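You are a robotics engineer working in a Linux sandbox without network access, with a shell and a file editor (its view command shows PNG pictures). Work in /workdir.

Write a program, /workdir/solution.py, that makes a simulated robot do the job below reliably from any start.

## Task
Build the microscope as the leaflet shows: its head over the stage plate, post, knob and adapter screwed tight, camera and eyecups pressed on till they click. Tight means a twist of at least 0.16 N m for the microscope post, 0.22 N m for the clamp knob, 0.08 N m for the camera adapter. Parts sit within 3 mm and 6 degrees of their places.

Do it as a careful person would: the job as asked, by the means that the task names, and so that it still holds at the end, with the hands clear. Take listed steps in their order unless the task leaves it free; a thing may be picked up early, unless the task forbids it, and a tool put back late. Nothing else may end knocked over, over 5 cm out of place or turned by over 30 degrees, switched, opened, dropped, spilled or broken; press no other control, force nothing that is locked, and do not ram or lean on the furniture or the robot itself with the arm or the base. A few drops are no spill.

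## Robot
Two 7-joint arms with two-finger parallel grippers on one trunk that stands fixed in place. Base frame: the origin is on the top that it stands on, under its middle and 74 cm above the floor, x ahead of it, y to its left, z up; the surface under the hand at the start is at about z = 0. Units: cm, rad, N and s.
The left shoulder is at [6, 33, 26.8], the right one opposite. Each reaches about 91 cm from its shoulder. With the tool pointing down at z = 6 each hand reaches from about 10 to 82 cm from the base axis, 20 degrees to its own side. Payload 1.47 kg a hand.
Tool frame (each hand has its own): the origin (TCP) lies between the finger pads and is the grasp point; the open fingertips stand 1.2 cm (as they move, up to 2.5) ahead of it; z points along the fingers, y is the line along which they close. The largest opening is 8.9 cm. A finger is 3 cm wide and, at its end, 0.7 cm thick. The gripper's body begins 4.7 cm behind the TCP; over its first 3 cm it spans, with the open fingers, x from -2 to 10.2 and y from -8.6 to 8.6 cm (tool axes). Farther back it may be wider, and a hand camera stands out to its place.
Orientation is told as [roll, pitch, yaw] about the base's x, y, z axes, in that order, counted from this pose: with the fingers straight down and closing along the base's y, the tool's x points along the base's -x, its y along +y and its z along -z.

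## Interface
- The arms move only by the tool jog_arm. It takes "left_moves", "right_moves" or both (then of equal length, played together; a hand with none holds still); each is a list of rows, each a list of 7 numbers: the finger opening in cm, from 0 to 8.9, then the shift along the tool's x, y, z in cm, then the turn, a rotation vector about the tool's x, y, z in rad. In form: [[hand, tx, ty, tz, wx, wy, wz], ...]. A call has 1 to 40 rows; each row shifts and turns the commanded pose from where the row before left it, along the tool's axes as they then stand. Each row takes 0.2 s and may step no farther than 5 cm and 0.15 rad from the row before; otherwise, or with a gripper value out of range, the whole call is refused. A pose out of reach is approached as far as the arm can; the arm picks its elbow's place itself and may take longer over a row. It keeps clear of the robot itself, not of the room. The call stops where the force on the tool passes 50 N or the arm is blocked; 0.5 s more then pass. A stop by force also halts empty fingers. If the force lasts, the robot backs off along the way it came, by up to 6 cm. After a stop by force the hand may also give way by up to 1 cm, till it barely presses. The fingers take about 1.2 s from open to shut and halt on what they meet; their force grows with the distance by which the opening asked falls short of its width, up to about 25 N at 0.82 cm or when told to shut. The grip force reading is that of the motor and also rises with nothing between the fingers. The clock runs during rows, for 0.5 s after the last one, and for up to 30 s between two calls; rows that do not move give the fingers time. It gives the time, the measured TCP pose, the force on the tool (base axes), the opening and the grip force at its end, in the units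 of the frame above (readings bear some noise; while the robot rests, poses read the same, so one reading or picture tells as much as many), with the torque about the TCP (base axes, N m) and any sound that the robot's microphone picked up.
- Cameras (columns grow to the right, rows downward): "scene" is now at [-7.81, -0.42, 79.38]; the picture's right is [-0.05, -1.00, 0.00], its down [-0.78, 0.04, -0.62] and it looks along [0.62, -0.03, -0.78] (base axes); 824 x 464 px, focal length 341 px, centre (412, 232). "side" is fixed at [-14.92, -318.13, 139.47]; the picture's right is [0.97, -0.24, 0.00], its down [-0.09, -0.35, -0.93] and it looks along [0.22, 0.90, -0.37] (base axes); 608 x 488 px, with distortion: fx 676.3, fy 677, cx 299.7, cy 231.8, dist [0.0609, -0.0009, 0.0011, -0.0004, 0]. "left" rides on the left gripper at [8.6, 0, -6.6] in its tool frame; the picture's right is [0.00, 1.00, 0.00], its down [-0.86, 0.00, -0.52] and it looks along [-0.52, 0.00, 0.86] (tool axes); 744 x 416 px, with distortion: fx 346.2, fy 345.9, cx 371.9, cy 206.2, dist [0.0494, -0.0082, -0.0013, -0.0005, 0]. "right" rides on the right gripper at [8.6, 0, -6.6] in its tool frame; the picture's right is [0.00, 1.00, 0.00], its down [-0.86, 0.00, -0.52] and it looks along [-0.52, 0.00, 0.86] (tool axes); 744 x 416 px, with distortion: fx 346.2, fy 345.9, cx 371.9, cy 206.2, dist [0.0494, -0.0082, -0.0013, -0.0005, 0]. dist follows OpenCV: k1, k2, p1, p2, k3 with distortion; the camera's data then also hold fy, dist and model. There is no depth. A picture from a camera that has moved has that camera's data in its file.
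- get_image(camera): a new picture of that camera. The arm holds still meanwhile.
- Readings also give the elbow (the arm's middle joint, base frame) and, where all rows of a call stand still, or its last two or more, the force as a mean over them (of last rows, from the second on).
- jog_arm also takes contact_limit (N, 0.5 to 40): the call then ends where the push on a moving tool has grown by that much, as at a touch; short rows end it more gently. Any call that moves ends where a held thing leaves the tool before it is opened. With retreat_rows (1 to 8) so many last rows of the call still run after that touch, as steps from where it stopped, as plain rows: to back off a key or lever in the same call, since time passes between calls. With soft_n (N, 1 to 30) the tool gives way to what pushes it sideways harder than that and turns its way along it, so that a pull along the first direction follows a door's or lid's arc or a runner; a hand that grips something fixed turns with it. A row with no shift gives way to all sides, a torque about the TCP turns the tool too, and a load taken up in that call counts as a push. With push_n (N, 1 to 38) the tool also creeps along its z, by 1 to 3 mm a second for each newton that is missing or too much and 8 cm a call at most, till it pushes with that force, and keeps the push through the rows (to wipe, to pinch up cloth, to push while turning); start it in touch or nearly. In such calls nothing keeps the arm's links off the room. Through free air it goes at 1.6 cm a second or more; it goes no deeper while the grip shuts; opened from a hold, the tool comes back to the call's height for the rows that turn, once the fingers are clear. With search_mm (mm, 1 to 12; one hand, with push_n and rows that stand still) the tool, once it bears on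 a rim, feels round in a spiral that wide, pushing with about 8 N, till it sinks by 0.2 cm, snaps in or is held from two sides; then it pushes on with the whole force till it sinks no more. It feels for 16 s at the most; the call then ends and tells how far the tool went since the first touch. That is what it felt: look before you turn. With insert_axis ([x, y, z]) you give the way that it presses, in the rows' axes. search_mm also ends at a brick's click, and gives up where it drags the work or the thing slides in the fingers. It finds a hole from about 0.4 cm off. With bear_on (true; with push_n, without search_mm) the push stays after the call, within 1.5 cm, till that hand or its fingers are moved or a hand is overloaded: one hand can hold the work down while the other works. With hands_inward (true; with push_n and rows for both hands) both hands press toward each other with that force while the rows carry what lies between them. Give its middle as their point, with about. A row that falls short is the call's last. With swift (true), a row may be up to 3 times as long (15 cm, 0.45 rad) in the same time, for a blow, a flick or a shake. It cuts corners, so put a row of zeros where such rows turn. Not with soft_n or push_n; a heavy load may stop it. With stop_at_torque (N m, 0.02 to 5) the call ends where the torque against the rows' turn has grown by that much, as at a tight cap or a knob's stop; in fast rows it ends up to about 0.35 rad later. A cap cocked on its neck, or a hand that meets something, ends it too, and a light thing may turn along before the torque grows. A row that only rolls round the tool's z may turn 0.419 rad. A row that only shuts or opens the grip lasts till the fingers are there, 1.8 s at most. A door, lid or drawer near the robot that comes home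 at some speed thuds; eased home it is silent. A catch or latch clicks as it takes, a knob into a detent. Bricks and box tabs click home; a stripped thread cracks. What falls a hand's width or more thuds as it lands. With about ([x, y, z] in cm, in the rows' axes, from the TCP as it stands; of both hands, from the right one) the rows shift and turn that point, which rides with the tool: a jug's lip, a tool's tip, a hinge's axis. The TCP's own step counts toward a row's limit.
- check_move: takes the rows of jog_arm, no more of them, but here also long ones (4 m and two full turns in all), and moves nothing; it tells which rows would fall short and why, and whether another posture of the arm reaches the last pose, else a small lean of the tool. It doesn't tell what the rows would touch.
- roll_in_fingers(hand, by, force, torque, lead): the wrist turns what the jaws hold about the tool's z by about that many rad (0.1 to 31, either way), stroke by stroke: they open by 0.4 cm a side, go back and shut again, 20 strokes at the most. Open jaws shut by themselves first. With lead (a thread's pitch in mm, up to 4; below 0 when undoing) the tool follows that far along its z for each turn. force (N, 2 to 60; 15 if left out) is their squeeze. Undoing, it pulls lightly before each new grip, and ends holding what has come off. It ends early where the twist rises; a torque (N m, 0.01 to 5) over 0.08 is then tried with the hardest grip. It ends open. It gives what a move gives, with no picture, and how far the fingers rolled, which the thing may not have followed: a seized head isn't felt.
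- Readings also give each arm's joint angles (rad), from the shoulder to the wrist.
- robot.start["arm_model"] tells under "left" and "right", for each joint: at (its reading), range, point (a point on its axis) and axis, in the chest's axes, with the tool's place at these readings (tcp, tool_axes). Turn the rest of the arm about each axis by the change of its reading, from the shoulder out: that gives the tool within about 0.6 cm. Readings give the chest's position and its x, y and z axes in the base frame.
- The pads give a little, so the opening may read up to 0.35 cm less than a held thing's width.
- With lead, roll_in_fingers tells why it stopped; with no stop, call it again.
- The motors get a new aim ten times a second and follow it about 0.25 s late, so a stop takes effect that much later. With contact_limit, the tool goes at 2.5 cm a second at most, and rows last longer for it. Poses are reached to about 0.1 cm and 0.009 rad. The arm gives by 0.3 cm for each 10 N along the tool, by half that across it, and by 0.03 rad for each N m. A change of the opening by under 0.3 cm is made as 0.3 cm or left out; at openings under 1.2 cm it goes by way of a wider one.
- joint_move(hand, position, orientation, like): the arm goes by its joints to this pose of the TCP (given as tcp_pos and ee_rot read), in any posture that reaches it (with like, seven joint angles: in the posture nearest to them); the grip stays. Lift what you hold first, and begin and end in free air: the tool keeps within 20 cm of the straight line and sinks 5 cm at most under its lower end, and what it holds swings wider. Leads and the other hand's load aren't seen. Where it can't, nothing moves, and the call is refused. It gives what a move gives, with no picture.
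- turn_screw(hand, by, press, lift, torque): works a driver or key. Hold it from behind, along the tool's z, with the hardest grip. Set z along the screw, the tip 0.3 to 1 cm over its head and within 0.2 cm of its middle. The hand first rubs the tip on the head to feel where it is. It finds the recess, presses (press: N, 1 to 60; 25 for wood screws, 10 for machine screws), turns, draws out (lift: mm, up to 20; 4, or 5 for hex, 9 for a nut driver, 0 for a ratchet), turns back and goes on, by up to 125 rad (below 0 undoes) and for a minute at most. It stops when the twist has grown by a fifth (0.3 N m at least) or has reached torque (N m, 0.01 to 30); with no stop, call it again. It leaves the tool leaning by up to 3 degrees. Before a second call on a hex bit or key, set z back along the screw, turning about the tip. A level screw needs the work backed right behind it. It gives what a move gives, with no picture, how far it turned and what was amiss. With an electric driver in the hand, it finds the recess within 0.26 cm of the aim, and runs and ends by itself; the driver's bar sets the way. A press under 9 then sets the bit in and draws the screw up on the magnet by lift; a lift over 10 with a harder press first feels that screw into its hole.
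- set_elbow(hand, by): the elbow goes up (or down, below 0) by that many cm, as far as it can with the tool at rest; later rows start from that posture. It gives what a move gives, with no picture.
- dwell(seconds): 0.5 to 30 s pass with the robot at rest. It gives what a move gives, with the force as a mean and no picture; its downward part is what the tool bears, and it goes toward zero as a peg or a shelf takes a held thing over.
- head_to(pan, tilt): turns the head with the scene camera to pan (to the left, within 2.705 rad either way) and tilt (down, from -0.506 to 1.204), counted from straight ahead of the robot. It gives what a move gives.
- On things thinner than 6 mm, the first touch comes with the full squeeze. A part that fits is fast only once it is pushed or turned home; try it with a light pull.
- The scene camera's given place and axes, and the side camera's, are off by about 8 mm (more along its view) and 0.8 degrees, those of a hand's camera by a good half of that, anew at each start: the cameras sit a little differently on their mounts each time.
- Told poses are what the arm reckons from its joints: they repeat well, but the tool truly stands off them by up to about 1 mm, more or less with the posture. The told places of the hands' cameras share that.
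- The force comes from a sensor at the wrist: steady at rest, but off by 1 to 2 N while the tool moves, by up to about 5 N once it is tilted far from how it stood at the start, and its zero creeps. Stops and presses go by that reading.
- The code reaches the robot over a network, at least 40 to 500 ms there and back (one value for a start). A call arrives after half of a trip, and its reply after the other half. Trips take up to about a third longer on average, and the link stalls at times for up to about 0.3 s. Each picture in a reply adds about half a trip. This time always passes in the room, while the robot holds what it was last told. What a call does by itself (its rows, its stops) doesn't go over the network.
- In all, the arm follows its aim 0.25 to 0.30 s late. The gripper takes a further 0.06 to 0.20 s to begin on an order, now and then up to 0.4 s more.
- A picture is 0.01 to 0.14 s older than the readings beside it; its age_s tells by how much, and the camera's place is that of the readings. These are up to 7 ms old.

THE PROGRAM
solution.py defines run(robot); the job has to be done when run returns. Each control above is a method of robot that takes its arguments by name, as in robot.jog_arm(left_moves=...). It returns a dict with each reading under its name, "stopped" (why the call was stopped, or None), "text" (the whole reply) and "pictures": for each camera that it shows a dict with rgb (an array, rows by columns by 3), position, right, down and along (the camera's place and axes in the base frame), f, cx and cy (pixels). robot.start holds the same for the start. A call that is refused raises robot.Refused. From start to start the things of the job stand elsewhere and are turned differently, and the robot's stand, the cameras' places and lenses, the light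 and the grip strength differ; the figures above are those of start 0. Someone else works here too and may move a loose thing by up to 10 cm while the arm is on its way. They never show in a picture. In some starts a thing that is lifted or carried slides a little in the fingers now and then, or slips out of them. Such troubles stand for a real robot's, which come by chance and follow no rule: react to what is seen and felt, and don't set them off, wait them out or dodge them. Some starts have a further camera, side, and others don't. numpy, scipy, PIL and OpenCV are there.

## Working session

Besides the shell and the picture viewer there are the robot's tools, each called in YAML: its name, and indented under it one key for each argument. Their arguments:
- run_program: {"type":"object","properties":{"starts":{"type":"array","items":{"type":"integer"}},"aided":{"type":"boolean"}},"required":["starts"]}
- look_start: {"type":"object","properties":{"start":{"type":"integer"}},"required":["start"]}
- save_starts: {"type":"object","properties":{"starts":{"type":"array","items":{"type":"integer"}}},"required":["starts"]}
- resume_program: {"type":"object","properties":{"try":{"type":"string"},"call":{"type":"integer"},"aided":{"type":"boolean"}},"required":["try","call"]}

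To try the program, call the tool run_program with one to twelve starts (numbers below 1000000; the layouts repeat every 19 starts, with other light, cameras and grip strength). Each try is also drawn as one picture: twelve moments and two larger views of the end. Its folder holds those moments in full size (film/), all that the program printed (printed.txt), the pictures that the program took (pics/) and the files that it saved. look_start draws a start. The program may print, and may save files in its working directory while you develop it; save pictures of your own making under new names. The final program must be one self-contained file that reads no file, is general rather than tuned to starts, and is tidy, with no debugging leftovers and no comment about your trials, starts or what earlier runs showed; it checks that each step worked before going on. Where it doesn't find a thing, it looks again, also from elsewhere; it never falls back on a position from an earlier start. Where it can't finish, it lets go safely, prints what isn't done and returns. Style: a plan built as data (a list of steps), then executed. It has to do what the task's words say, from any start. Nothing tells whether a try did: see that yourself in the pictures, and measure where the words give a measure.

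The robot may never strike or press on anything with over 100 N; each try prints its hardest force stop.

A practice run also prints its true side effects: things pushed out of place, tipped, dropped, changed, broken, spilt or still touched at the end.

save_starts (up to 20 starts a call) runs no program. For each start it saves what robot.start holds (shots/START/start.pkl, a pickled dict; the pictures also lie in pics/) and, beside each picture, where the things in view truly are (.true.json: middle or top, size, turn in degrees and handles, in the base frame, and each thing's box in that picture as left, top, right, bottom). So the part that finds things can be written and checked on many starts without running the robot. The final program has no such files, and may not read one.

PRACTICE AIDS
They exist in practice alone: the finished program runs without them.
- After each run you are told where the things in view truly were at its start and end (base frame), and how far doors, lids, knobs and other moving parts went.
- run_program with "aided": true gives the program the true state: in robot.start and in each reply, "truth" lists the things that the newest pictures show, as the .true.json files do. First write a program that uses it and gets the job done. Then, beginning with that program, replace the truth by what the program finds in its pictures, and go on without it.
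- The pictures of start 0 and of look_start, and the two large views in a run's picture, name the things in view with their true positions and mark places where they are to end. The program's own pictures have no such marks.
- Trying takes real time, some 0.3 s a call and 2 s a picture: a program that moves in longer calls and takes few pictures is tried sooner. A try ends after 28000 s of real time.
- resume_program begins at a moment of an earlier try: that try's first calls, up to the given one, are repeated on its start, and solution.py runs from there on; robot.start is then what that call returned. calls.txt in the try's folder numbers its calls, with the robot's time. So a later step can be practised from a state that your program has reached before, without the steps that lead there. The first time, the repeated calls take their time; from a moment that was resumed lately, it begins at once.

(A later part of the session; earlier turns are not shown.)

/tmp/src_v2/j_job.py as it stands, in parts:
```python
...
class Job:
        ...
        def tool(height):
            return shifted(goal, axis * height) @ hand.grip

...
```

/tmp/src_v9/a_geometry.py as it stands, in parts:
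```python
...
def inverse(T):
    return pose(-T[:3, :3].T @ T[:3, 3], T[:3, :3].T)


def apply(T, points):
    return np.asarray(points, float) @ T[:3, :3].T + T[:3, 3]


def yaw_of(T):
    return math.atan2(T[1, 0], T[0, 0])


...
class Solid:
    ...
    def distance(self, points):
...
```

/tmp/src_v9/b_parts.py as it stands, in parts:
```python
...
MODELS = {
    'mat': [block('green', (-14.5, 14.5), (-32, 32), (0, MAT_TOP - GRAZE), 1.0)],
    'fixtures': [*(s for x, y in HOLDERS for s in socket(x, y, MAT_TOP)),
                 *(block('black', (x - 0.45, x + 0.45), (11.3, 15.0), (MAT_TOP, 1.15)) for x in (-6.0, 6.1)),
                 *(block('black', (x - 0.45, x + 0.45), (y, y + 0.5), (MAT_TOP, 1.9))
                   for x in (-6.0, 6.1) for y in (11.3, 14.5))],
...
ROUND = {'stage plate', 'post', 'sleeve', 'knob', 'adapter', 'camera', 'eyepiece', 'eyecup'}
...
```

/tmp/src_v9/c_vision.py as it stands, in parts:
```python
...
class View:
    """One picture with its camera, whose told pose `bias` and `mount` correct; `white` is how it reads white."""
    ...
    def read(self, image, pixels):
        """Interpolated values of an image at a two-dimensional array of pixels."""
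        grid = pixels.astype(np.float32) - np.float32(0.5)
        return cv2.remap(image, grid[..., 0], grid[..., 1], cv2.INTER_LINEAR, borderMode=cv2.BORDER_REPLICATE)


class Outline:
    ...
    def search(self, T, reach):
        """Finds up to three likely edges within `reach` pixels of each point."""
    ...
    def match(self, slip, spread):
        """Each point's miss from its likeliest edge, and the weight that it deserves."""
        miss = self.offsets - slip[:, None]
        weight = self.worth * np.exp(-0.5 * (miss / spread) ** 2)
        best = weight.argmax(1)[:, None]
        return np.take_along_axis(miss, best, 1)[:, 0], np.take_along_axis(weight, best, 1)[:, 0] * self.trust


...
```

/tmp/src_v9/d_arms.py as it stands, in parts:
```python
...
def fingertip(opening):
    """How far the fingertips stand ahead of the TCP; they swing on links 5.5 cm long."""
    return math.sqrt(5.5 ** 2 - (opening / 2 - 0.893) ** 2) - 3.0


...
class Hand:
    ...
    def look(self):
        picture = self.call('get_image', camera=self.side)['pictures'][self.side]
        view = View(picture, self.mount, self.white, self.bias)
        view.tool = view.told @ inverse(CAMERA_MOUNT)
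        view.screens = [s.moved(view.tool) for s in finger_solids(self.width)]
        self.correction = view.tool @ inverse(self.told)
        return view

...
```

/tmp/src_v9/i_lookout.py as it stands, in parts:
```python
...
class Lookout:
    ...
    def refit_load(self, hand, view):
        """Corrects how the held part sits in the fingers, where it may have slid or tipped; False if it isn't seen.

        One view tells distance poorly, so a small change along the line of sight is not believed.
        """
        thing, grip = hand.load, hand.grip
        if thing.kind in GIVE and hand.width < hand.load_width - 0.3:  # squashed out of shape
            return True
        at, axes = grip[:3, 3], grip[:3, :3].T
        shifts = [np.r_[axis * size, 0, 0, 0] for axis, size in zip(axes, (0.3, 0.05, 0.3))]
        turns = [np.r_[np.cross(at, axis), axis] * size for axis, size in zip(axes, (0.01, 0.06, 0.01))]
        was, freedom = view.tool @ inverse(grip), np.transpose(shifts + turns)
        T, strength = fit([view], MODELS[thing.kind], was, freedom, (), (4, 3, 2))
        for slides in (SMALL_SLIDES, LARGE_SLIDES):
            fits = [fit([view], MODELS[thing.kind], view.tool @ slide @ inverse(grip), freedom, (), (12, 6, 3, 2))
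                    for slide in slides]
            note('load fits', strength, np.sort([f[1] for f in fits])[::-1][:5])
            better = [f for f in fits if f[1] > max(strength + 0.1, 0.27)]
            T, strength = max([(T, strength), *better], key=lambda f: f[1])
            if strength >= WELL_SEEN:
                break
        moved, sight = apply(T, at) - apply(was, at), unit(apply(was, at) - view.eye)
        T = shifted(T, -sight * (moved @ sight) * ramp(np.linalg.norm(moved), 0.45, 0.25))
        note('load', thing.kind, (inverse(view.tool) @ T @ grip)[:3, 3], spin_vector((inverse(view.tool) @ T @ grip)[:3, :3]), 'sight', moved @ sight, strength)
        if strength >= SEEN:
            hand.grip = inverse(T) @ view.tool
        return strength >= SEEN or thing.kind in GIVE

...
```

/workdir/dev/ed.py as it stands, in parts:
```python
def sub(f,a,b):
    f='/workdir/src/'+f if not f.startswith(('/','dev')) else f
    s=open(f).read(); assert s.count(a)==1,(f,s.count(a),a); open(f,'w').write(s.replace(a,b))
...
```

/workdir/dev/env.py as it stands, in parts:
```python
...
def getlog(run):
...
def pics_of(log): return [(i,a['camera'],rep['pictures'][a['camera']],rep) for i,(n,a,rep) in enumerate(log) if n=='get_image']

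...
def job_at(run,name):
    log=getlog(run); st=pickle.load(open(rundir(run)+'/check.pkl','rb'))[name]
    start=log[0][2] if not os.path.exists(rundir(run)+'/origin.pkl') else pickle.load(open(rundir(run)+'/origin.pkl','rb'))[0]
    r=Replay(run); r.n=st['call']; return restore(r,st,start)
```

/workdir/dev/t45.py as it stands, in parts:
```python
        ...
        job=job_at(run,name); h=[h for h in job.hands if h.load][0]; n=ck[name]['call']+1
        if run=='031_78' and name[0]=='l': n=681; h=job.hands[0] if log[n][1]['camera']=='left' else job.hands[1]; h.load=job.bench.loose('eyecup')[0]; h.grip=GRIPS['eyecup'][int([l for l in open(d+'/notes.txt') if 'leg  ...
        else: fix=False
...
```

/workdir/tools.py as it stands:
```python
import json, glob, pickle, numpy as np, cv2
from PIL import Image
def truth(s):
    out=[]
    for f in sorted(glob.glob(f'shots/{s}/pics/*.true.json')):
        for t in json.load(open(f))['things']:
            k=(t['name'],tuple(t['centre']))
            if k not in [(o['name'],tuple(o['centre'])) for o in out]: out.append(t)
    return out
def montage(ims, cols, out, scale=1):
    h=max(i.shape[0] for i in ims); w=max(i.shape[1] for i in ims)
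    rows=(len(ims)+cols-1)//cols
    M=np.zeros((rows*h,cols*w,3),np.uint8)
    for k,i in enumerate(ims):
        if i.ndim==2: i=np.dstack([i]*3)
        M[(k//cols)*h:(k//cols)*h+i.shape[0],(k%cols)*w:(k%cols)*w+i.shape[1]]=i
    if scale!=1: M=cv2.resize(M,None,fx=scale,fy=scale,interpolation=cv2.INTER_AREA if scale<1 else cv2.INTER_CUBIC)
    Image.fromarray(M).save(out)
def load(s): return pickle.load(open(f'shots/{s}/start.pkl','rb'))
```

```bash
cd /workdir && for r in runs/0{25,26,27,29,30,31,32,39}_*/notes.txt; do echo "# $r" | sed 's/runs\///;s/\/notes.txt//'; awk '/== left lamp t/{f=1} /== post t/{f=0} f' $r | grep -E "leg lamp.*True|press|search|TROUBLE" | awk '/leg lamp/{l=$5" "$6; next} {print "   " l, $0}' | sed 's/it sank and bears again, or is held from two sides; the commanded pose is now the measured one/SANK/' | cut -c1-110 | head -8; done 2>/dev/null | grep -v "^$" | awk '/^#/{h=$2; next} {print h, $0}' | grep -E "search|TROUBLE| 1\.[0-9]+\]|  1\.[0-9]+ *\]" | head -70
```

```text
025_start38    left 5 [149] press  [-0.1   0.13  1.18] [-3.3  0.3  2.4] 1.22 
025_start38    left 5 [150] search SANK [-0.04  0.07 -0.03] [-0.8 -1.2 -0.3] 1.22 
025_start39    right 5 [78] TROUBLE the fingers missed the lamp None ['', '']
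025_start39    left 1 [127] search  [-0.1   0.59 -0.38] [ 0.  -1.6  5. ] 1.78 
026_start42    left 3 [103] press  [0.01 0.18 1.12] [ 1.3  0.  -0.5] 1.20 
026_start42    left 3 [104] search  [0.06 0.17 0.06] [1.3 1.3 8.3] 1.20 
026_start42    right 7 [152] press  [ 0.05 -0.02  1.37] [-3.7 -0.9  2.6] 1.20 
026_start42    right 7 [153] search  SANK [0.05 0.04 0.12] [-0.2  0.5 -2.2] 1.20 
026_start44    right 7 [136] search  [ 0.01 -0.26  0.01] [ 5.5 -0.4  6.1] 1.21 
026_start45    right 7 [82] press  [ 0.14 -0.08  1.86] [-0.3 -1.2  3.3] 1.20 
026_start45    right 7 [83] search  SANK [-0.01 -0.36  0.43] [ 0.4 -0.6  1. ] 1.20 
026_start45    left 1 [113] search  [ 0.38 -0.03 -0.28] [ 1.2 -2.4 11.1] 1.81 
026_start45    right 6 [162] search  [ 0.01 -0.03 -0.15] [-2.4 -1.7 12. ] 1.20 
026_start46    left 6 [149] press  [-0.05  0.04  1.33] [0.1 1.3 0.4] 1.20 
026_start46    left 6 [150] search  [-0.06  0.27  0.03] [11.4  4.5  6.5] 1.20 
027_start47    left 5 [121] TROUBLE the lamp has slipped stopped (left hand): the held thing left the tool; the commanded 
027_start47    left 3 [163] TROUBLE the left hand finds no way with the lamp None ['', '']
027_start47    right 6 [236] press  [-0.04 -0.    1.07] [-0.8  0.6 -0.6] 1.20 
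027_start47    right 6 [237] search  [-0.03  0.13  0.11] [8.1 1.8 8.2] 1.20 
027_start48    right 7 [90] search  [-0.02 -0.12 -0.19] [-0.3 -2.9  7.9] 1.20 
027_start48    right 7 [169] press  [-0.01  0.07  1.31] [-0.7 -3.2  3.3] 1.20 
027_start48    right 7 [170] search  SANK [-0.    0.07  0.1 ] [ 0.2 -2.7  2. ] 1.20 
027_start50    right 6 [84] TROUBLE the lamp has slipped stopped in row 7 (right hand): the held thing left the tool; the 
027_start50    right 0 [169] press  [0.03 0.06 0.11] [-0.2  0.8  1.8] 1.80 
027_start50    right 9 [199] press  [ 0.01 -0.04  1.34] [-2.  -0.3  4.1] 1.21 
027_start50    right 9 [200] search  SANK [-0.06  0.03  0.07] [0.1 0.8 1.2] 1.21 
027_start51     [75] TROUBLE the fingers missed the lamp None ['', '']
027_start51    right 3 [122] search  [-0.04  0.26 -0.05] [-8.3  3.3  6.8] 1.21 
027_start51    right 3 [140] TROUBLE the lamp has slipped stopped in row 7 (right hand): the held thing left the tool; the
027_start51    left 6 [194] press  [-0.03  0.03  1.01] [-0.2  1.1  0.7] 1.21 
027_start51    left 6 [195] search  [-0.01  0.09 -0.05] [-0.3  3.4  9.4] 1.21 
027_start52     [81] TROUBLE the lamp has slipped stopped in row 5 (left hand): the held thing left the tool; the commande
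027_start52    left 3 [149] TROUBLE the fingers missed the lamp None ['', '']
027_start52    left 3 [165] TROUBLE the lamp has slipped stopped (left hand): the held thing left the tool; the commanded 
027_start52    left 0 [260] TROUBLE the lamp is not seen clearly None ['thud', '']
029_start55     [83] TROUBLE the lamp has slipped None ['', '']
029_start55    left 6 [137] press  [0.02 0.07 1.22] [-2.4  4.4  3.8] 1.19 
029_start55    left 6 [138] search SANK [-0.06  0.12  0.02] [-0.3  2.6  0.7] 1.19 
029_start55    left 1 [190] TROUBLE the sleeve has slipped None ['', '']
029_start55    left 6 [247] search  [ 0.06  0.24 -0.07] [11.9 -4.2  4.5] 1.19 
029_start56    left 7 [91] search SANK [0.06 0.04 0.11] [0.  1.1 0.4] 1.21 
029_start56    left 1 [137] TROUBLE the lamp has slipped None ['', 'thud, thud']
029_start56    left 1 [185] TROUBLE the lamp is not to be found None ['', 'thud, thud']
029_start56    left 79 [237] TROUBLE the lamp is not to be found None ['', 'thud, thud']
029_start56    left 79 [290] TROUBLE the lamp is not to be found None ['', 'thud, thud']
029_start56    left 79 [343] TROUBLE the lamp is not to be found None ['', 'thud, thud']
029_start59    right 6 [131] TROUBLE the lamp has slipped None ['', '']
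029_start59    right 7 [239] TROUBLE the lamp has slipped None ['', '']
029_start59    right 7 [294] TROUBLE the head has slipped None ['', '']
029_start59    right 77 [355] press  [-0.05  0.06  1.15] [-2.4 -1.1  3. ] 1.21 
029_start59    right 77 [356] search  SANK [-0.07  0.15 -0.09] [ 0.  -0.1  1.3] 1.21 
029_start60     [85] TROUBLE the lamp has slipped None ['', '']
029_start60    right 81 [117] search  [-0.07  0.06 -0.1 ] [-2.2  0.9  7. ] 1.20 
029_start60    left 6 [148] TROUBLE the right hand finds no way aside None ['', '']
029_start60    left 6 [148] TROUBLE the right hand finds no way aside None ['', '']
029_start60    left 6 [148] TROUBLE the right hand finds no way aside None ['', '']
029_start60    left 6 [148] TROUBLE the right hand finds no way aside None ['', '']
029_start60    left 6 [148] TROUBLE the right hand finds no way aside None ['', '']
031_start73    left 3 [114] press  [0.05 0.04 1.27] [0.6 0.5 4.3] 1.21 
031_start73    left 3 [115] search SANK [0.02 0.09 0.06] [0.7 0.5 1.5] 1.21 
031_start73    left 6 [159] TROUBLE the lamp has slipped stopped in row 6 (left hand): the held thing left the tool; the c
031_start73    left 6 [194] press  [0.01 0.05 0.08] [-3.9  1.8  1.3] 1.21 
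031_start74    left 6 [106] TROUBLE the lamp is not where it was None ['', '']
031_start74    left 8 [135] press  [-0.02 -0.06  1.32] [-1.8  1.1  3.3] 1.21 
031_start74    left 8 [136] search SANK [-0.03  0.01  0.31] [0.3 0.2 0.1] 1.21 
031_start78     [80] TROUBLE the lamp has slipped stopped in row 5 (right hand): the held thing left the tool; the command
031_start78    right 6 [131] press  [-0.03  0.01  1.25] [-1.8 -1.6  4.8] 1.20 
031_start78    right 6 [132] search  SANK [0.06 0.1  0.02] [-0.7  0.3  0.5] 1.20 
031_start78    right 0 [156] press  [-0.07  0.02  1.32] [-1.7 -1.8  4.6] 1.80 
031_start78    right 0 [157] search  SANK [-0.01  0.26  0.07] [ 0.2  0.5 -0.1] 1.80 
```

```bash
cd /workdir && python3 - <<'E'
import pickle
log=pickle.load(open('runs/039_start121/log.pkl','rb'))
for i in (60,66,101,107,138,168):
    n,a,r=log[i]; print(i,n,{k:v for k,v in a.items() if 'moves' not in k}); print('   ',[l for l in r['text'].split('\n') if not any(l.startswith(p) for p in('left_','right_','chest','head','t:'))][:4])
E
for r in runs/0{25,26,27,29,30,31,32,39}_*/notes.txt; do awk '/== left lamp t/{f=1} /== post t/{f=0} f' $r | grep -E "leg lamp.*True|press" | awk '/leg lamp/{l=$6; n=1; next} n{print l; n=0}' ; done | sort | uniq -c
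```

```text
60 jog_arm {'push_n': 8, 'insert_axis': [-0.02465582487638055, 0.004293858893157226, 0.9996673325405642], 'search_mm': 4}
    ["left joints allow a turn about the tool's z of: [3.316, -4.189]", 'the left tool went since the first touch: [-1.07, -0.05, 0.07]']
66 jog_arm {'push_n': 8, 'insert_axis': [-0.015045037487227731, 0.009739726274026776, 0.999819936712416], 'search_mm': 4}
    ["left joints allow a turn about the tool's z of: [3.316, -4.014]", 'the left tool went since the first touch: [-1.09, -0.53, 0.05]']
101 jog_arm {'push_n': 8, 'insert_axis': [-0.034564550507362235, -0.013357844698141802, 0.9992937470678848], 'search_mm': 4}
    ["left joints allow a turn about the tool's z of: [3.84, -3.491]", 'the left tool went since the first touch: [-0.08, 0.0, 0.02]']
107 jog_arm {'push_n': 8, 'insert_axis': [-0.0011795632615664135, -0.02147746480515575, 0.9997491980276084], 'search_mm': 4}
    ["left joints allow a turn about the tool's z of: [3.84, -3.491]", 'the left tool went since the first touch: [-0.04, 0.01, -0.04]']
138 jog_arm {'push_n': 8, 'insert_axis': [0.6642126359716999, 0.0025245210359955235, 0.7475134257200481], 'search_mm': 4}
    ["right joints allow a turn about the tool's z of: [5.411, -1.92]", 'the right tool went since the first touch: [-0.31, 0.07, -1.65]', 'stopped in row 3 (right hand): it sank and bears again, or is held from two sides; the commanded pose is now the measured one']
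168 jog_arm {'push_n': 8, 'insert_axis': [0.03549234112083709, -0.009205083984811017, 0.9993081058171314], 'search_mm': 4}
    ["left joints allow a turn about the tool's z of: [2.618, -4.712]", 'the left tool went since the first touch: [-0.43, 0.56, -0.96]', 'stopped in row 3 (left hand): it sank and bears again, or is held from two sides; the commanded pose is now the measured one']
      9 0
     10 1
     14 3
      3 5
     20 6
     20 7
      1 70
      1 77
      3 8
      1 80
      1 81
      1 82
      1 9
```

```bash
cd /workdir && python3 - <<'E'
import glob,re,numpy as np
for f in sorted(glob.glob('runs/0*/notes.txt')):
    n=int(f.split('/')[1][:3])
    if n<22: continue
    L=open(f).read().split('\n'); step=''
    for i,l in enumerate(L):
        m=re.search(r'== (.*) hover',l)
        if m: step=m.group(1)
        if re.match(r'\[\d+\] search',l):
            v=np.array(re.findall(r'\[([-\d. ]+)\]',l)[1].split(),float)
            if np.linalg.norm(v[:2])>0.3 or 'lamp' not in step:
                nxt=next((x for x in L[i+1:i+12] if re.search('seated|TROUBLE|leg |press',x)),'')
                print(f.split('/')[1],step,'SANK' if 'sank' in l else '    ',v,'->',nxt[:90])
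E
sed -n 60,210p src/a_geometry.py
```

```text
025_start38 post SANK [-0.14  0.1   0.21] -> [208] seated post [ 0.02 -0.05 -0.09] [-0.07 -0.07 -0.  ] 0.56
025_start38 sleeve      [0.21 0.   7.86] -> [230] press  [ 0.32 -0.05 -0.14] [-1.3  0.6  8.5] 3.36 
025_start38 head      [ 0.03 -0.07 -0.03] -> [318] seated head [ 0.05  0.02 -0.03] [ 0.19 -0.16  0.18] 0.55
025_start38 camera adapter      [ 0.1  -0.2   0.12] -> [345] seated camera adapter [ 0.02 -0.05  0.05] [-0.81  0.   -0.  ] 0.67
025_start39 left lamp      [-0.1   0.59 -0.38] -> [133] seated left lamp [-0.05 -0.01  0.06] [-0.88  3.29  0.69] 0.66
025_start39 post SANK [ 0.14 -0.18  0.1 ] -> [242] seated post [ 0.06 -0.03 -0.05] [-0.11 -0.12  0.  ] 0.48
026_start42 sleeve      [-0.17 -0.03  8.07] -> [233] press  [-0.17 -0.02  0.15] [-1.1 -2.9  3.4] 3.28 
026_start42 camera adapter SANK [-0.23  0.1   0.29] -> [392] seated camera adapter [0.02 0.   0.03] [-0.27  0.07 -0.  ] 0.73
026_start43 post SANK [0.11 0.02 0.42] -> [211] seated post [ 0.   -0.05 -0.15] [-0.17 -0.02 -0.  ] 0.52
026_start43 right eyecup      [-0.22  0.14  0.28] -> [508] seated right eyecup [ 0.01 -0.01  0.07] [-0.68  1.49  0.  ] 0.57
026_start44 sleeve      [-0.2   0.01  8.27] -> [213] press  [-0.24  0.09  0.08] [-2.   0.   3.2] 3.24 
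026_start44 focus arm      [0.02 0.03 0.01] -> [249] seated focus arm [-0.09 -0.02  0.09] [-0.41  1.31  1.61] 0.46
026_start44 head      [-0.02 -0.12 -0.07] -> [307] seated head [ 0.07 -0.07  0.02] [ 0.04 -0.32 -1.77] 0.59
026_start45 left lamp SANK [-0.01 -0.36  0.43] -> [85] leg lamp 1.31 right 1 [52.06  8.47  2.32] True
026_start45 left lamp      [ 0.38 -0.03 -0.28] -> [119] seated left lamp [-0.05  0.09  0.06] [ 0.58  3.29 -0.55] 0.69
026_start45 sleeve      [-0.12 -0.04  8.43] -> [238] press  [-0.1  -0.04  0.15] [ 0.  -1.1  2.2] 3.32 
026_start46 sleeve      [ 0.17 -0.04  8.3 ] -> [224] press  [ 0.19 -0.04  0.04] [-0.3  4.   4.2] 3.39 
026_start46 focus arm SANK [ 0.08 -0.04  2.38] -> [254] press  [ 0.08 -0.04  2.37] [ 0.1 -0.4  0.2] 7.39 
026_start46 focus arm      [-0.08  0.04  2.32] -> [260] press  [0.1  0.06 2.33] [ 0.9 -1.2 -0.4] 7.39 
026_start46 focus arm SANK [0.13 0.01 2.33] -> [263] press  [0.13 0.01 2.33] [ 0.7 -0.8 -0.5] 7.39 
026_start46 focus arm SANK [0.09 0.04 2.31] -> [265] TROUBLE the focus arm does not go in None ['', '']
026_start46 head SANK [ 0.37 -0.13  0.08] -> [387] seated head [ 0.06  0.03 -0.02] [ 0.39 -0.05  0.61] 0.56
027_start50 right eyecup SANK [-0.14  0.06  0.31] -> [595] seated right eyecup [-0.05  0.15  0.03] [-0.52 -0.9   0.  ] 0.45
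027_start51 head      [ 0.06  0.12 -0.09] -> [404] seated head [ 0.07 -0.03 -0.03] [-0.22 -0.08  1.52] 0.52
027_start51 camera      [-0.39 -0.12  0.17] -> [466] seated camera [0.05 0.   0.06] [-0.08 -0.2   0.  ] 0.53
029_start59 post SANK [-0.22 -0.09  0.31] -> [466] seated post [-0.   -0.02 -0.05] [-0.14  0.07 -0.  ] 0.50
029_start59 camera      [0.05 0.04 0.97] -> [984] press  [-0.01  0.03  0.95] [-0.2  0.7  3. ] 3.92 
029_start59 camera      [-0.04  0.06  0.94] -> [986] TROUBLE the camera does not go in None ['', '']
030_start55 camera      [ 0.02 -0.43  0.33] -> [37] seated camera [0.04 0.03 0.01] [ 0.26 -0.36  0.  ] 0.64
030_start55 left eyecup      [ 0.34 -0.29  0.42] -> [164] seated left eyecup [-0.02  0.01  0.03] [-0.37 -0.87  0.  ] 0.56
031_start72 sleeve      [0.18 0.09 6.99] -> [244] press  [0.18 0.05 0.05] [-3.6  1.4  5.4] 3.32 
031_start72 head SANK [-0.05 -0.05  0.  ] -> [376] seated head [-0.01 -0.1   0.07] [0.12 0.07 0.6 ] 0.56
031_start72 right eyecup      [-0.27 -0.14  0.38] -> [618] seated right eyecup [0.08 0.07 0.07] [-0.52  1.04 -0.  ] 0.57
031_start73 sleeve      [0.14 0.08 8.49] -> [282] press  [0.24 0.11 0.1 ] [-0.9 -1.2  2.8] 3.40 
031_start73 head      [ 0.08 -0.04  0.1 ] -> [382] seated head [ 0.07 -0.06 -0.03] [0.14 0.01 1.24] 0.60
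031_start74 sleeve      [-0.13 -0.05  7.48] -> [323] press  [-0.01 -0.02  0.02] [ 1.6 -1.1  0.7] 3.40 
031_start74 focus arm      [-0.03  0.    0.03] -> [363] seated focus arm [-0.13  0.05  0.1 ] [-0.13  1.49  1.96] 0.48
031_start74 head      [ 0.04 -0.06  0.13] -> [458] seated head [ 0.02 -0.03 -0.01] [ 0.09  0.03 -2.08] 0.53
031_start75 camera SANK [ 0.05  0.   -0.01] -> [436] seated camera [ 0.03 -0.01  0.03] [-0.91  0.28 -0.  ] 0.57
031_start78 sleeve      [-0.32  0.08  0.03] -> [304] seated sleeve [-0.04 -0.03  0.01] [ 0.1   0.08 -0.  ] 0.71
031_start78 head      [0.11 0.01 0.66] -> [421] press  [ 0.04  0.15 -0.  ] [-1.4 -1.   0. ] 5.80 
031_start78 left eyecup      [ 0.37 -0.24  0.85] -> [691] press  [ 0.14 -0.03  0.96] [3.  0.1 2. ] 3.32 
031_start78 left eyecup      [0.09 0.06 0.82] -> [693] TROUBLE the left eyecup does not go in None ['', '']
031_start79 sleeve      [-0.27  0.01  7.56] -> [269] press  [-0.29  0.01  0.04] [-0.2 -1.2  2.8] 3.40 
031_start79 focus arm SANK [-0.14  0.01  0.05] -> [311] seated focus arm [-0.11 -0.05  0.09] [-0.07  1.27  0.38] 0.43
031_start79 head      [0.06 0.06 0.03] -> [372] seated head [ 0.05 -0.   -0.  ] [-0.22  0.06  3.02] 0.55
032_start76 camera adapter SANK [0.16 0.06 0.12] -> [371] seated camera adapter [ 0.02 -0.06  0.04] [-0.72 -0.08  0.  ] 0.61
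032_start81 head      [-0.08  0.   -0.02] -> [420] seated head [ 0.03 -0.04  0.01] [ 0.38 -0.03  0.4 ] 0.62
032_start82 post SANK [ 0.11 -0.09  0.16] -> [205] seated post [ 0.05 -0.05 -0.1 ] [-0.19 -0.15  0.  ] 0.50
032_start82 sleeve      [-0.09 -0.01  7.11] -> [232] press  [-0.12 -0.08  0.11] [ 0.4 -0.1  0.8] 3.36 
032_start82 focus arm      [-0.12  0.03  0.05] -> [275] seated focus arm [-0.1  -0.07  0.07] [-0.13  1.21  4.16] 0.47
032_start82 focus arm SANK [-0.12  0.07  2.13] -> [308] press  [-0.09  0.04  1.92] [-2.  -0.4  1.1] 7.41 
032_start82 focus arm SANK [-0.1   0.03 -0.  ] -> [318] seated focus arm [-0.09 -0.04  0.05] [-0.47  1.   -0.4 ] 0.49
032_start83 right lamp      [-0.15  0.38  1.16] -> [220] press  [-0.04 -0.12  1.31] [-1.6 -1.2  4.2] 1.21 
032_start83 right lamp SANK [-0.02  0.57 -0.14] -> [227] seated right lamp [-0.07  0.05  0.06] [0.48 3.28 0.8 ] 0.65
032_start83 head      [ 0.03 -0.01  0.13] -> [442] seated head [ 0.07 -0.05  0.03] [ 0.08 -0.22  0.05] 0.60
032_start84 sleeve      [-0.16 -0.01  6.79] -> [277] press  [-0.18 -0.    0.09] [-2.3 -0.6  4.6] 3.36 
032_start87 right lamp SANK [-0.08 -0.6   0.51] -> [223] seated right lamp [-0.07  0.    0.08] [-0.05  3.64 -0.11] 0.62
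032_start87 sleeve      [-0.17  0.03  7.3 ] -> [305] press  [-0.13  0.04  0.11] [0.7 1.6 5.1] 3.31 
034_start123 sleeve      [-0.12 -0.03  6.66] -> [280] press  [-0.15 -0.07  0.07] [ 0.  -0.9  0.7] 3.28 
034_start123 focus arm      [-0.09 -0.    0.53] -> [322] seated focus arm [-0.1  -0.05  0.14] [-0.42  1.13  1.57] 0.41
034_start123 left eyecup SANK [-0.15 -0.24  0.48] -> [552] seated left eyecup [-0.01  0.    0.07] [-1.95 -1.29  0.  ] 0.46
039_start118 sleeve      [-0.22  0.02  7.06] -> [251] press  [-0.21  0.02  0.05] [ 0.4 -0.8  4.4] 3.41 
039_start118 head      [ 0.06 -0.04  0.19] -> [373] seated head [0.02 0.08 0.  ] [ 0.55 -0.39  0.07] 0.55
039_start118 camera adapter      [-0.17  0.04  0.18] -> [405] seated camera adapter [0.03 0.02 0.01] [-0.12 -0.06 -0.  ] 0.72
039_start119 left lamp      [-0.2   0.51 -0.33] -> [130] seated left lamp [-0.08 -0.05  0.04] [-0.32  2.56 -0.24] 0.68
039_start119 head      [ 0.11  0.05 -0.09] -> [356] seated head [0.07 0.01 0.02] [ 0.23 -0.02 -0.32] 0.62
039_start120 sleeve      [-0.2  -0.04  0.3 ] -> [235] seated sleeve [ 0.02 -0.04  0.01] [-0.04  0.06 -0.  ] 0.73
039_start120 focus arm SANK [-0.07  0.03  1.74] -> [267] press  [-0.08 -0.01  1.45] [-1.7  0.4  1. ] 7.40 
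039_start120 focus arm SANK [-0.09  0.03 -0.01] -> [276] seated focus arm [-0.11 -0.11 -0.01] [-0.92  1.18  0.44] 0.45
039_start120 camera adapter      [-0.15  0.    0.13] -> [403] seated camera adapter [0.03 0.01 0.01] [-0.27 -0.07  0.  ] 0.66
039_start121 stage plate      [0.42 0.89 0.35] -> [65] press  [-0.07 -0.12  0.3 ] [-0.1  0.8  4.2] 5.75 
039_start121 stage plate      [-0.03  1.09  0.36] -> [67] TROUBLE the stage plate does not go in None ['', '']
039_start121 stage plate      [-0.05 -0.02  0.29] -> [106] press  [-0.14 -0.01  0.27] [-1.7  0.8  4.2] 5.73 
039_start121 stage plate      [-0.1  -0.02  0.24] -> [113] seated stage plate [-0.01 -0.06 -0.01] [-0.89 -0.2   0.  ] 0.61
039_start121 left lamp SANK [-0.56 -0.24  0.48] -> [174] seated left lamp [-0.12  0.05 -0.09] [-0.54  0.44 -0.33] 0.07
039_start128 post SANK [-0.24 -0.04  1.13] -> [232] seated post [-0.   -0.05 -0.05] [-0.15 -0.18  0.  ] 0.47
039_start137 focus arm      [-0.15 -0.12  0.  ] -> [283] seated focus arm [-0.08 -0.02  0.09] [-0.23  1.39  0.94] 0.43


def inverse(T):
    return pose(-T[:3, :3].T @ T[:3, 3], T[:3, :3].T)


def apply(T, points):
    return np.asarray(points, float) @ T[:3, :3].T + T[:3, 3]


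def yaw_of(T):
    return math.atan2(T[1, 0], T[0, 0])


def swing(a, b):
    """The shortest turn that takes direction a to direction b."""
    axis = np.cross(a, b)
    if np.linalg.norm(axis) < 1e-9:
        axis = np.cross(a, X if abs(unit(a)[0]) < 0.9 else Y)
    return spin(unit(axis) * angle_between(a, b))


def between(A, B, share):
    turn = spin_vector(A[:3, :3].T @ B[:3, :3])
    return pose(A[:3, 3] + share * (B[:3, 3] - A[:3, 3]), A[:3, :3] @ spin(share * turn))


def gap(A, B):
    """Distance and angle between two poses."""
    return np.linalg.norm(A[:3, 3] - B[:3, 3]), np.linalg.norm(spin_vector(A[:3, :3].T @ B[:3, :3]))


class Solid:
    """A prism along its own z whose section is a rounded rectangle; hollow where it has a wall.

    It widens by `taper` for each cm along z. A `smooth` solid shows no crease against its own colour.
    """

    def __init__(self, colour, T, half, corner=0.0, wall=0.0, taper=0.0, smooth=False):
        self.colour, self.T, self.half, self.corner, self.wall = colour, T, np.array(half, float), corner, wall
        self.taper, self.smooth = taper, smooth
        self.back = inverse(T)
        count = 36 if corner else 4
        angles = np.arange(count) * 2 * PI / count
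        self.normals = np.c_[np.cos(angles), np.sin(angles)]
        self.offsets = np.abs(self.normals) @ (self.half[:2] - corner) + corner

    def outline(self, inset=0.0):
        """The section's corners; corner i lies between side i and side i + 1."""
        sides = np.stack([self.normals, np.roll(self.normals, -1, 0)], 1)
        offsets = np.stack([self.offsets, np.roll(self.offsets, -1)], 1) - inset
        return np.linalg.solve(sides, offsets[..., None])[..., 0]

    def rims(self, inset=0.0):
        """The corners of its two ends."""
        return np.array([np.c_[self.outline(inset - self.taper * z), np.full(len(self.normals), z)]
                         for z in (-self.half[2], self.half[2])])

    def distance(self, points):
        p = np.abs(apply(self.back, points))
        q = p[..., :2] - (self.half[:2] - self.corner)
        side = np.linalg.norm(np.maximum(q, 0), axis=-1) + np.minimum(q.max(-1), 0) - self.corner
        if self.wall:
            side = np.maximum(side, -side - self.wall)
        end = p[..., 2] - self.half[2]
        return np.hypot(np.maximum(side, 0), np.maximum(end, 0)) + np.minimum(np.maximum(side, end), 0)

    def hit(self, eye, rays):
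        """How far along each ray the solid is met (inf for a miss), and its outward normal there."""
        o, d = apply(self.back, eye), rays @ self.back[:3, :3].T
        faces = np.c_[self.normals, np.full(len(self.normals), -self.taper)]
        rate = d @ faces.T
        rate[np.abs(rate) < 1e-9] = 1e-9
        rise = np.where(np.abs(d[:, 2]) < 1e-9, 1e-9, d[:, 2])

        def span(inset):
            t = (self.offsets - inset - faces @ o) / rate
            enter, leave = np.where(rate < 0, t, -np.inf), np.where(rate > 0, t, np.inf)
            return enter.max(1), leave.min(1), faces[enter.argmax(1)], -faces[leave.argmin(1)]

        enter, leave, normal, _ = span(0.0)
        ends = (np.array([[-1.0], [1.0]]) * self.half[2] - o[2]) / rise
        normal = np.where((ends.min(0) > enter)[:, None], -np.sign(rise)[:, None] * Z, normal)
        enter, leave = np.maximum(enter, ends.min(0)), np.minimum(leave, ends.max(0))
        if self.wall:
            bore_enter, bore_leave, _, bore_normal = span(self.wall)
            hollow = (bore_enter < enter) & (enter < bore_leave)
            enter, normal = np.where(hollow, bore_leave, enter), np.where(hollow[:, None], bore_normal, normal)
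        return np.where((enter < leave) & (enter > 0), enter, np.inf), normal @ self.T[:3, :3].T

    def edges(self, eye, spacing):
        """Points on the rims, creases and outlines that an eye may see, and the edges' directions."""
        starts, ends, eye = [], [], apply(self.back, eye)
        for inset in (0.0, self.wall) if self.wall else (0.0,):
            for rim in self.rims(inset):
                starts.append(rim)
                ends.append(np.roll(rim, -1, 0))
        facing = self.normals @ eye[:2] > self.offsets + self.taper * eye[2]
        low, high = self.rims()[:, (facing != np.roll(facing, -1)) | (self.corner == 0)]
        starts.append(low)
        ends.append(high)
        starts, steps = np.vstack(starts), np.vstack(ends) - np.vstack(starts)
        reach = np.r_[0, np.cumsum(np.linalg.norm(steps, axis=1))]
        marks = np.arange(spacing / 2, reach[-1], spacing)
        i = np.searchsorted(reach, marks) - 1
        points = starts[i] + steps[i] * ((marks - reach[i]) / (reach[i + 1] - reach[i]))[:, None]
        return apply(self.T, points), unit(steps[i]) @ self.T[:3, :3].T

    def moved(self, T):
        return Solid(self.colour, T @ self.T, self.half, self.corner, self.wall, self.taper, self.smooth)

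    def filled(self):
        """The solid without its hollow, unless that is wide enough for a part to lie in."""
        return Solid(self.colour, self.T, self.half, self.corner) if self.half[0] < 2.5 else self


def block(colour, x, y, z, corner=0.0, wall=0.0, T=np.eye(4)):
    """A solid between the limits x, y and z of the frame T."""
    limits = np.array([x, y, z], float)
    return Solid(colour, T @ pose(limits.mean(1)), (limits[:, 1] - limits[:, 0]) / 2, corner, wall)


def rod(colour, start, end, radius, bore=0.0):
    """A round solid; start and end are points, or heights on the z axis."""
    start, end = (np.array(p, float) if np.ndim(p) else p * Z for p in (start, end))
    half = (radius, radius, np.linalg.norm(end - start) / 2)
    return Solid(colour, pose((start + end) / 2, swing(Z, end - start)), half, radius, radius - bore if bore else 0.0)


def bend(colour, *knots):
    """Smooth round solids through knots in the xz plane, each given as x, z and radius."""
    solids = []
    for (x0, z0, r0), (x1, z1, r1) in zip(knots, knots[1:]):
        shape = rod(colour, (x0, 0, z0), (x1, 0, z1), (r0 + r1) / 2)
        solids.append(Solid(colour, shape.T, shape.half, shape.corner, 0.0, (r1 - r0) / (2 * shape.half[2]), True))
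    return solids


def first_hit(solids, eye, rays):
    """Depth, normal and index of the nearest solid along each ray (index -1 for none)."""
    depth, normal, index = np.full(len(rays), np.inf), np.zeros((len(rays), 3)), np.full(len(rays), -1)
    for i, solid in enumerate(solids):
        to = solid.T[:3, 3] - eye
        near = np.flatnonzero(to @ to - (rays @ to) ** 2 <= solid.half @ solid.half)
        if len(near):
            t, n = solid.hit(eye, rays[near])
            nearer = t < depth[near]
            near = near[nearer]
            depth[near], normal[near], index[near] = t[nearer], n[nearer], i
    return depth, normal, index
```

```bash
cd /workdir && grep -E "^\[(129|132|134|160|162|164)\] load" runs/039_start121/notes.txt; cat > dev/t60.py <<'E'
exec(open('dev/env.py').read())
run='39_121'; log=getlog(run)
job=job_at(run,'left lamp'); 
P={i:(c,p,r) for i,c,p,r in pics_of(log)}
ims=[]
for i in (129,132,134,162,164):
    c,p,r=P[i]; h=[h for h in job.hands if h.side==c][0]
    v=View(p,h.mount,h.white,h.bias)
    ims.append(cv2.resize((255*(v.raw[:,186:558]/255.)**0.7).astype(np.uint8),None,fx=1,fy=1))
    print(i,[t for t in r['truth'] if 'lamp' in t['name']][:3])
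Image.fromarray(np.hstack(ims)).save('/tmp/m.png')
E
python3 dev/t60.py | cut -c1-700
```

```text
[129] load fits 0.58 [0.63 0.58 0.55 0.54 0.49]
[129] load lamp [0.04 0.   0.05] [-0.   -0.04  0.  ] sight -0.02 0.58
[132] load fits 0.36 [0.38 0.38 0.36 0.36 0.33]
[132] load lamp [ 0.08 -0.    0.1 ] [-0.   -0.03  0.  ] sight -0.07 0.36
[134] load fits 0.38 [0.44 0.38 0.37 0.35 0.34]
[134] load lamp [0.02 0.   0.03] [-0.   -0.02  0.  ] sight -0.11 0.38
[160] load fits 0.48 [0.47 0.47 0.45 0.35 0.25]
[160] load lamp [ 0.01 -0.01  0.02] [ 0.01  0.01 -0.  ] sight -0.07 0.48
[162] load fits 0.37 [0.39 0.32 0.29 0.24 0.24]
[162] load lamp [-0.01  0.01 -0.01] [-0.    0.02  0.  ] sight -0.12 0.37
[164] load fits 0.37 [0.32 0.32 0.28 0.27 0.26]
[164] load lamp [-0.    0.01 -0.  ] [-0.  0.  0.] sight -0.08 0.37
129 [{'name': 'spot lamp', 'centre': [63.4, -21.3, 1.5], 'size': [3.8, 1.8, 7.6], 'yaw': 102.0, 'tilt': 90, 'foot_top_z': [0.4, 2.7]}, {'name': 'spot lamp', 'centre': [69.4, -1.5, 5.8], 'size': [3.8, 1.8, 7.6], 'yaw': -136.0, 'tilt': 87, 'foot_top_z': [4.7, 6.9]}, {'name': 'clamp knob', 'centre': [57.2, 35.0, 1.4], 'size': [3.6, 3.6, 1.9], 'yaw': -129.0, 'tilt': 16, 'foot_top_z': [-0.2, 3.0]}]
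132 [{'name': 'spot lamp', 'centre': [63.4, -21.3, 1.5], 'size': [3.8, 1.8, 7.6], 'yaw': 102.0, 'tilt': 90, 'foot_top_z': [0.4, 2.7]}, {'name': 'spot lamp', 'centre': [52.4, 9.6, 11.2], 'size': [3.8, 1.8, 7.6], 'yaw': 90.0, 'tilt': 12, 'foot_top_z': [7.3, 15.2]}, {'name': 'clamp knob', 'centre': [57.2, 35.0, 1.4], 'size': [3.6, 3.6, 1.9], 'yaw': -129.0, 'tilt': 16, 'foot_top_z': [-0.2, 3.0]}]
134 [{'name': 'spot lamp', 'centre': [63.4, -21.3, 1.5], 'size': [3.8, 1.8, 7.6], 'yaw': 102.0, 'tilt': 90, 'foot_top_z': [0.4, 2.7]}, {'name': 'spot lamp', 'centre': [52.4, 9.8, 9.0], 'size': [3.8, 1.8, 7.6], 'yaw': 90.0, 'tilt': 13, 'foot_top_z': [5.1, 12.9]}, {'name': 'clamp knob', 'centre': [57.2, 35.0, 1.4], 'size': [3.6, 3.6, 1.9], 'yaw': -129.0, 'tilt': 16, 'foot_top_z': [-0.2, 3.0]}]
162 [{'name': 'spot lamp', 'centre': [63.4, -21.3, 1.5], 'size': [3.8, 1.8, 7.6], 'yaw': 102.0, 'tilt': 90, 'foot_top_z': [0.4, 2.7]}, {'name': 'spot lamp', 'centre': [52.2, 7.0, 11.5], 'size': [3.8, 1.8, 7.6], 'yaw': -94.0, 'tilt': 3, 'foot_top_z': [7.6, 15.4]}, {'name': 'clamp knob', 'centre': [57.2, 35.0, 1.4], 'size': [3.6, 3.6, 1.9], 'yaw': -129.0, 'tilt': 16, 'foot_top_z': [-0.2, 3.0]}]
164 [{'name': 'spot lamp', 'centre': [63.4, -21.3, 1.5], 'size': [3.8, 1.8, 7.6], 'yaw': 102.0, 'tilt': 90, 'foot_top_z': [0.4, 2.7]}, {'name': 'spot lamp', 'centre': [52.1, 7.1, 8.8], 'size': [3.8, 1.8, 7.6], 'yaw': -94.0, 'tilt': 3, 'foot_top_z': [5.0, 12.7]}, {'name': 'clamp knob', 'centre': [57.2, 35.0, 1.4], 'size': [3.6, 3.6, 1.9], 'yaw': -129.0, 'tilt': 16, 'foot_top_z': [-0.2, 3.0]}]
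```

View /tmp/m.png

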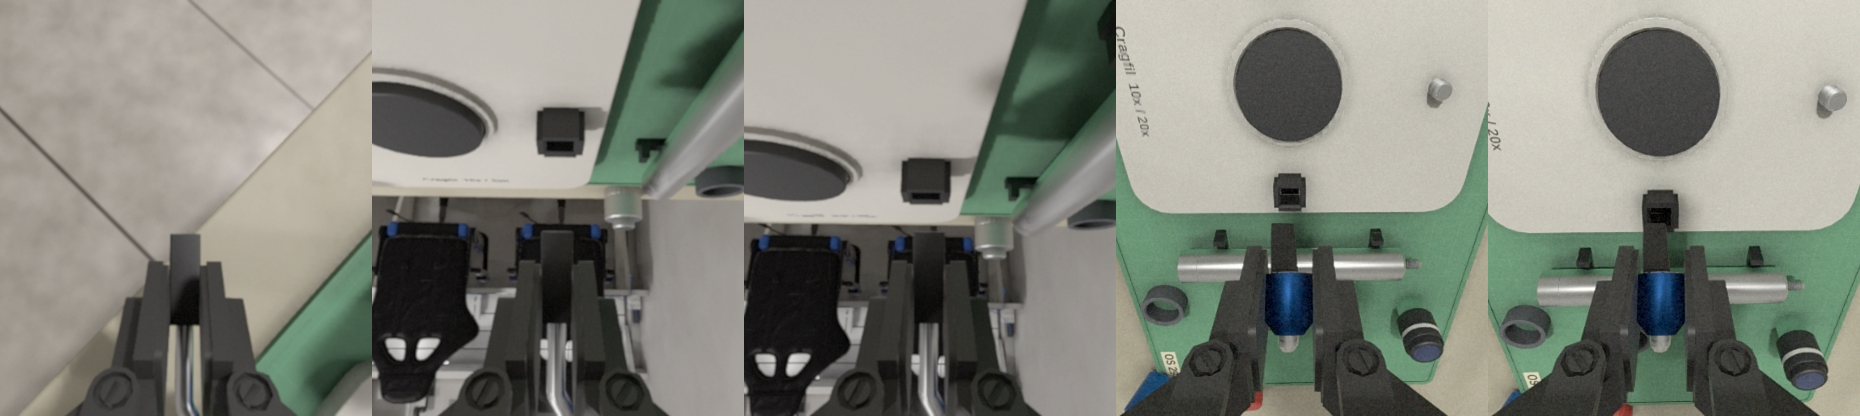

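```bash
cd /workdir && cat dev/resume.py dev/cup.py dev/ed.py | cut -c1-400; cat dev/sab.py
```

```text
# usage: python3 dev/resume.py RUN CHECKPOINT [main file]; builds a solution.py that goes on from that checkpoint
from env import *
import base64,subprocess,zlib
run,name=sys.argv[1:3]; d=rundir(run)
state=pickle.load(open(d+'/check.pkl','rb'))[name]
start=pickle.load(open(d+'/log.pkl','rb'))[0][2]
if os.path.exists(d+'/origin.pkl'): start,offset=pickle.load(open(d+'/origin.pkl','rb'))
else: offset=0
log=pickle.load(open(d+'/log.pkl','rb'))
refused=sum(isinstance(r,str) for n,a,r in log[:state['call']+1])
call=state['call']+offset
blob=base64.b64encode(zlib.compress(pickle.dumps((state,{k:v for k,v in start.items() if k!='pictures'},call)))).decode()
body=open('dev/'+sys.argv[3]+'.py').read() if len(sys.argv)>3 else '''def go(job,name):
    for step in PLAN:
        if PLAN.index(step)>=[s.name for s in PLAN].index(name.replace(' hover','')):
            checkpoint(job,step.name); (job.install if isinstance(step,Step) else job.straighten)(step)
    job.finish()
'''
open('dev/main_resume.py','w').write(f'''import base64,zlib,pickle
{body}
def run(robot):
    state,start,call=pickle.loads(zlib.decompress(base64.b64decode({blob!r})))
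    pickle.dump((start,call),open('origin.pkl','wb'))
    go(restore(robot,state,start),{name!r})
''')
subprocess.run(['python3','build.py','main_resume','rec'])
print(os.path.basename(d),'call',call,'refused before',refused,'t',state['readings']['t'])
def go(job,name):
    bench=job.bench; step=[s for s in PLAN if s.name=='left eyecup'][0]
    goal=bench.seat_of(step); things=bench.loose('eyecup')
    leg=next_leg(bench,things,goal,goal[:3,2]*step.lead,False); hand,thing=leg.hand,leg.thing
    views=job.lookout.examine(hand,thing)
    leg=next_leg(bench,[thing],goal,goal[:3,2]*step.lead,False); assert leg.hand is hand
    grip=leg.grip; home=thing.T
    def st(tag): note(tag,hand.opening,hand.width,hand.reading('gripper_force'),hand.readings['stopped'])
    for o,off in CYCLES:
        G=backed(grip.T,off)
        thing.T=job.come_near(hand,thing,thing.T,G,grip.width,way_out(thing))
        view=hand.look(); job.lookout.refit(thing,[view,view]+views[-1:]); tool=thing.T@G
        hand.move(backed(tool,3.5),stride=1.0,contact_limit=6); hand.move(tool,stride=0.5,contact_limit=6)
        hand.set_opening(o)
        hand.load,hand.grip,hand.load_width,hand.least_width=thing,G,grip.width,0
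        job.lift(hand)
        T=job.come_near(hand,thing,leg.T,hand.grip,hand.load_width,goal[:3,2]*step.lead); w0=hand.width
        if hand.move(shifted(T,T[:3,2]*2.13)@hand.grip,stride=0.8,contact_limit=4): st('STOPPED')
        hand.jog(hand.still(3))
        view=hand.look(); w=hand.load_width; hand.load_width=0; job.lookout.refit_load(hand,view); hand.load_width=w
        d=inverse(hand.grip)@G
        note('RESULT',o,off,w0,hand.width,(inverse(hand.grip)-inverse(G))[:3,3],spin_vector(d[:3,:3]))
        if hand.width<3: break
        hand.move(shifted(T,T[:3,2]*step.lead)@hand.grip,stride=0.8)
        job.put_down(hand,home); views=job.lookout.examine(hand,thing)
CYCLES=[(2.44,0),(2.44,0),(2.44,0.3),(2.44,0.6),(2.44,0.6),(2.44,0.8),(2.44,0.8),(2.44,1.0),(2.44,1.0),(2.44,1.15),(2.44,1.3)]
def sub(f,a,b):
    f='/workdir/src/'+f if not f.startswith(('/','dev')) else f
    s=open(f).read(); assert s.count(a)==1,(f,s.count(a),a); open(f,'w').write(s.replace(a,b))
def between_(f,a,b,new):
    f='/workdir/src/'+f; s=open(f).read(); i=s.index(a); j=s.index(b,i) if b else len(s); open(f,'w').write(s[:i]+new+s[j:])
# dev only: lets a carried part fall now and then, to practise the recovery
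_SAB=dict(rng=None,due=None,done=set())
def _fall(hand):
    note('SABOTAGE',hand.load.kind,(hand.T@inverse(hand.grip))[:3,3]); was=hand.opening
    for o in (min(8.9,hand.load_width+1.6),)*2+(was,):
        hand.call('jog_arm',**{hand.side+'_moves':[[o,0,0,0,0,0,0]]})
    hand.check_load()
_lift=Job.lift; _swing=Hand.swing_to
def _sab_lift(s,hand):
    rng=_SAB['rng']=_SAB['rng'] or np.random.default_rng(int(abs(hand.T[0,3])*1000))
    ok=_lift(s,hand); _SAB['due']=None
    if ok and id(hand.load) not in _SAB['done'] and rng.random()<0.5:
        _SAB['done'].add(id(hand.load))
        if rng.random()<0.35: _fall(hand)
        else: _SAB['due']=rng.uniform(0.1,0.8)
    return ok
def _sab_swing(s,joints,splits=3):
    if s.load and _SAB['due']:
        share,_SAB['due']=_SAB['due'],None; _swing(s,s.joints+share*(joints-s.joints)); _fall(s)
    _swing(s,joints,splits)
Job.lift=_sab_lift; Hand.swing_to=_sab_swing
```

```bash
cd /workdir && cat > dev/t61.py <<'E'
exec(open('dev/env.py').read())
def note(*a): pass
for d in sorted(glob.glob('runs/03[1-9]_*')+glob.glob('runs/029_*')):
    if not os.path.exists(d+'/check.pkl') or os.path.exists(d+'/origin.pkl'): continue
    run=d[5:8]+'_'+d.split('start')[1]; C=pickle.load(open(d+'/check.pkl','rb'))
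    for name in ('left lamp hover','right lamp hover'):
        if name not in C: continue
        st=C[name]
        if not any(h['load'] is not None and 1.7<h['load_width']<1.9 for h in st['hands']): continue
        job=job_at(run,name); hand=[h for h in job.hands if h.load][0]; log=hand.robot.log
        view=hand.look(); g0=hand.grip.copy(); job.lookout.refit_load(hand,view)
        tr=log[st['call']+1][2].get('truth')
        def d_(g):
            T=view.tool@inverse(g); return T[:3,3], round(math.degrees(yaw_of(T))), round(math.degrees(math.acos(T[2,2])),1), T[:2,2]
        tt=[t for t in tr or [] if t['name']=='spot lamp' and t['centre'][2]>7.5]
        print(run,name,'old',*d_(g0),'new',*d_(hand.grip),'true',[(t['centre'],t['yaw'],t['tilt']) for t in tt])
E
python3 - <<'E'
exec(open('/workdir/dev/ed.py').read())
sub('i_lookout.py','''        was, freedom = view.tool @ inverse(grip), np.transpose(shifts + turns)
''','''        pinched = min(MODELS[thing.kind], key=lambda s: s.distance(apply(grip, (fingertip(hand.width) - 1) * Z)))
        if pinched.corner == pinched.half[0] and thing.kind not in ROUND:  # a round piece may roll between the pads
            turns.append(0.08 * np.r_[np.cross(pinched.T[:3, 3], pinched.T[:3, 2]), pinched.T[:3, 2]])
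        was, freedom = view.tool @ inverse(grip), np.transpose(shifts + turns)
''')
E
python3 dev/t61.py
```

```text
029_55 left lamp hover old [52.08 -1.55  5.21] -90 0.8 [-0. -0.] new [52.08 -1.56  5.21] -90 1.0 [-0. -0.] true [([52.0, -2.8, 8.9], -91.0, 1)]
029_56 left lamp hover old [52.04 -1.52  5.21] -90 0.8 [ 0. -0.] new [52.04 -1.54  5.21] -90 1.0 [0. 0.] true [([52.1, -2.8, 8.8], -90.0, 1)]
029_59 left lamp hover old [52.11  8.43  5.29] -90 0.8 [0. 0.] new [52.1   8.5   5.32] -90 1.2 [ 0.01 -0.01] true [([52.1, 7.1, 9.0], -90.0, 1)]
031_74 left lamp hover old [52.07 -1.63  5.27] -90 0.8 [-0.  0.] new [52.09 -1.64  5.27] -90 1.0 [-0.  0.] true [([52.1, -2.9, 9.0], -91.0, 1)]
031_75 left lamp hover old [52.05 -1.75  5.25] -90 0.9 [0.   0.01] new [52.03 -1.78  5.25] -90 1.1 [0.   0.01] true [([52.1, -2.8, 8.9], -90.0, 1)]
031_78 left lamp hover old [52.11  8.5   5.27] -91 0.9 [ 0.   -0.01] new [52.12  8.56  5.3 ] -91 1.3 [ 0.   -0.02] true [([52.2, 7.2, 9.0], -90.0, 1)]
032_76 left lamp hover old [52.25 -1.45  5.17] -90 0.8 [ 0. -0.] new [52.23 -1.45  5.18] -90 1.1 [ 0.01 -0.  ] true [([52.1, -2.9, 8.8], -89.0, 1)]
032_81 left lamp hover old [51.96 -1.5   5.19] -90 0.8 [0. 0.] new [51.96 -1.49  5.19] -90 1.0 [-0.  0.] true [([52.0, -2.7, 8.8], -90.0, 1)]
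032_83 left lamp hover old [52.09  8.36  5.29] -90 0.8 [-0. -0.] new [52.08  8.35  5.29] -90 0.9 [ 0. -0.] true [([52.0, 7.1, 9.0], -90.0, 1)]
032_84 left lamp hover old [52.04 -1.68  5.2 ] -90 0.9 [0.01 0.  ] new [52.03 -1.67  5.21] -90 1.1 [0.01 0.  ] true [([52.0, -2.9, 8.9], -90.0, 1)]
039_119 left lamp hover old [52.12 -1.59  5.1 ] -90 0.8 [0. 0.] new [52.1  -1.57  5.11] -90 1.0 [ 0. -0.] true [([52.1, -2.8, 8.9], -89.0, 0)]
039_121 left lamp hover old [51.92  8.29  5.13] -90 0.8 [0. 0.] new [52.39  8.23  5.14] -93 3.2 [-0.05  0.01] true [([52.1, 7.1, 8.8], -94.0, 3)]
```

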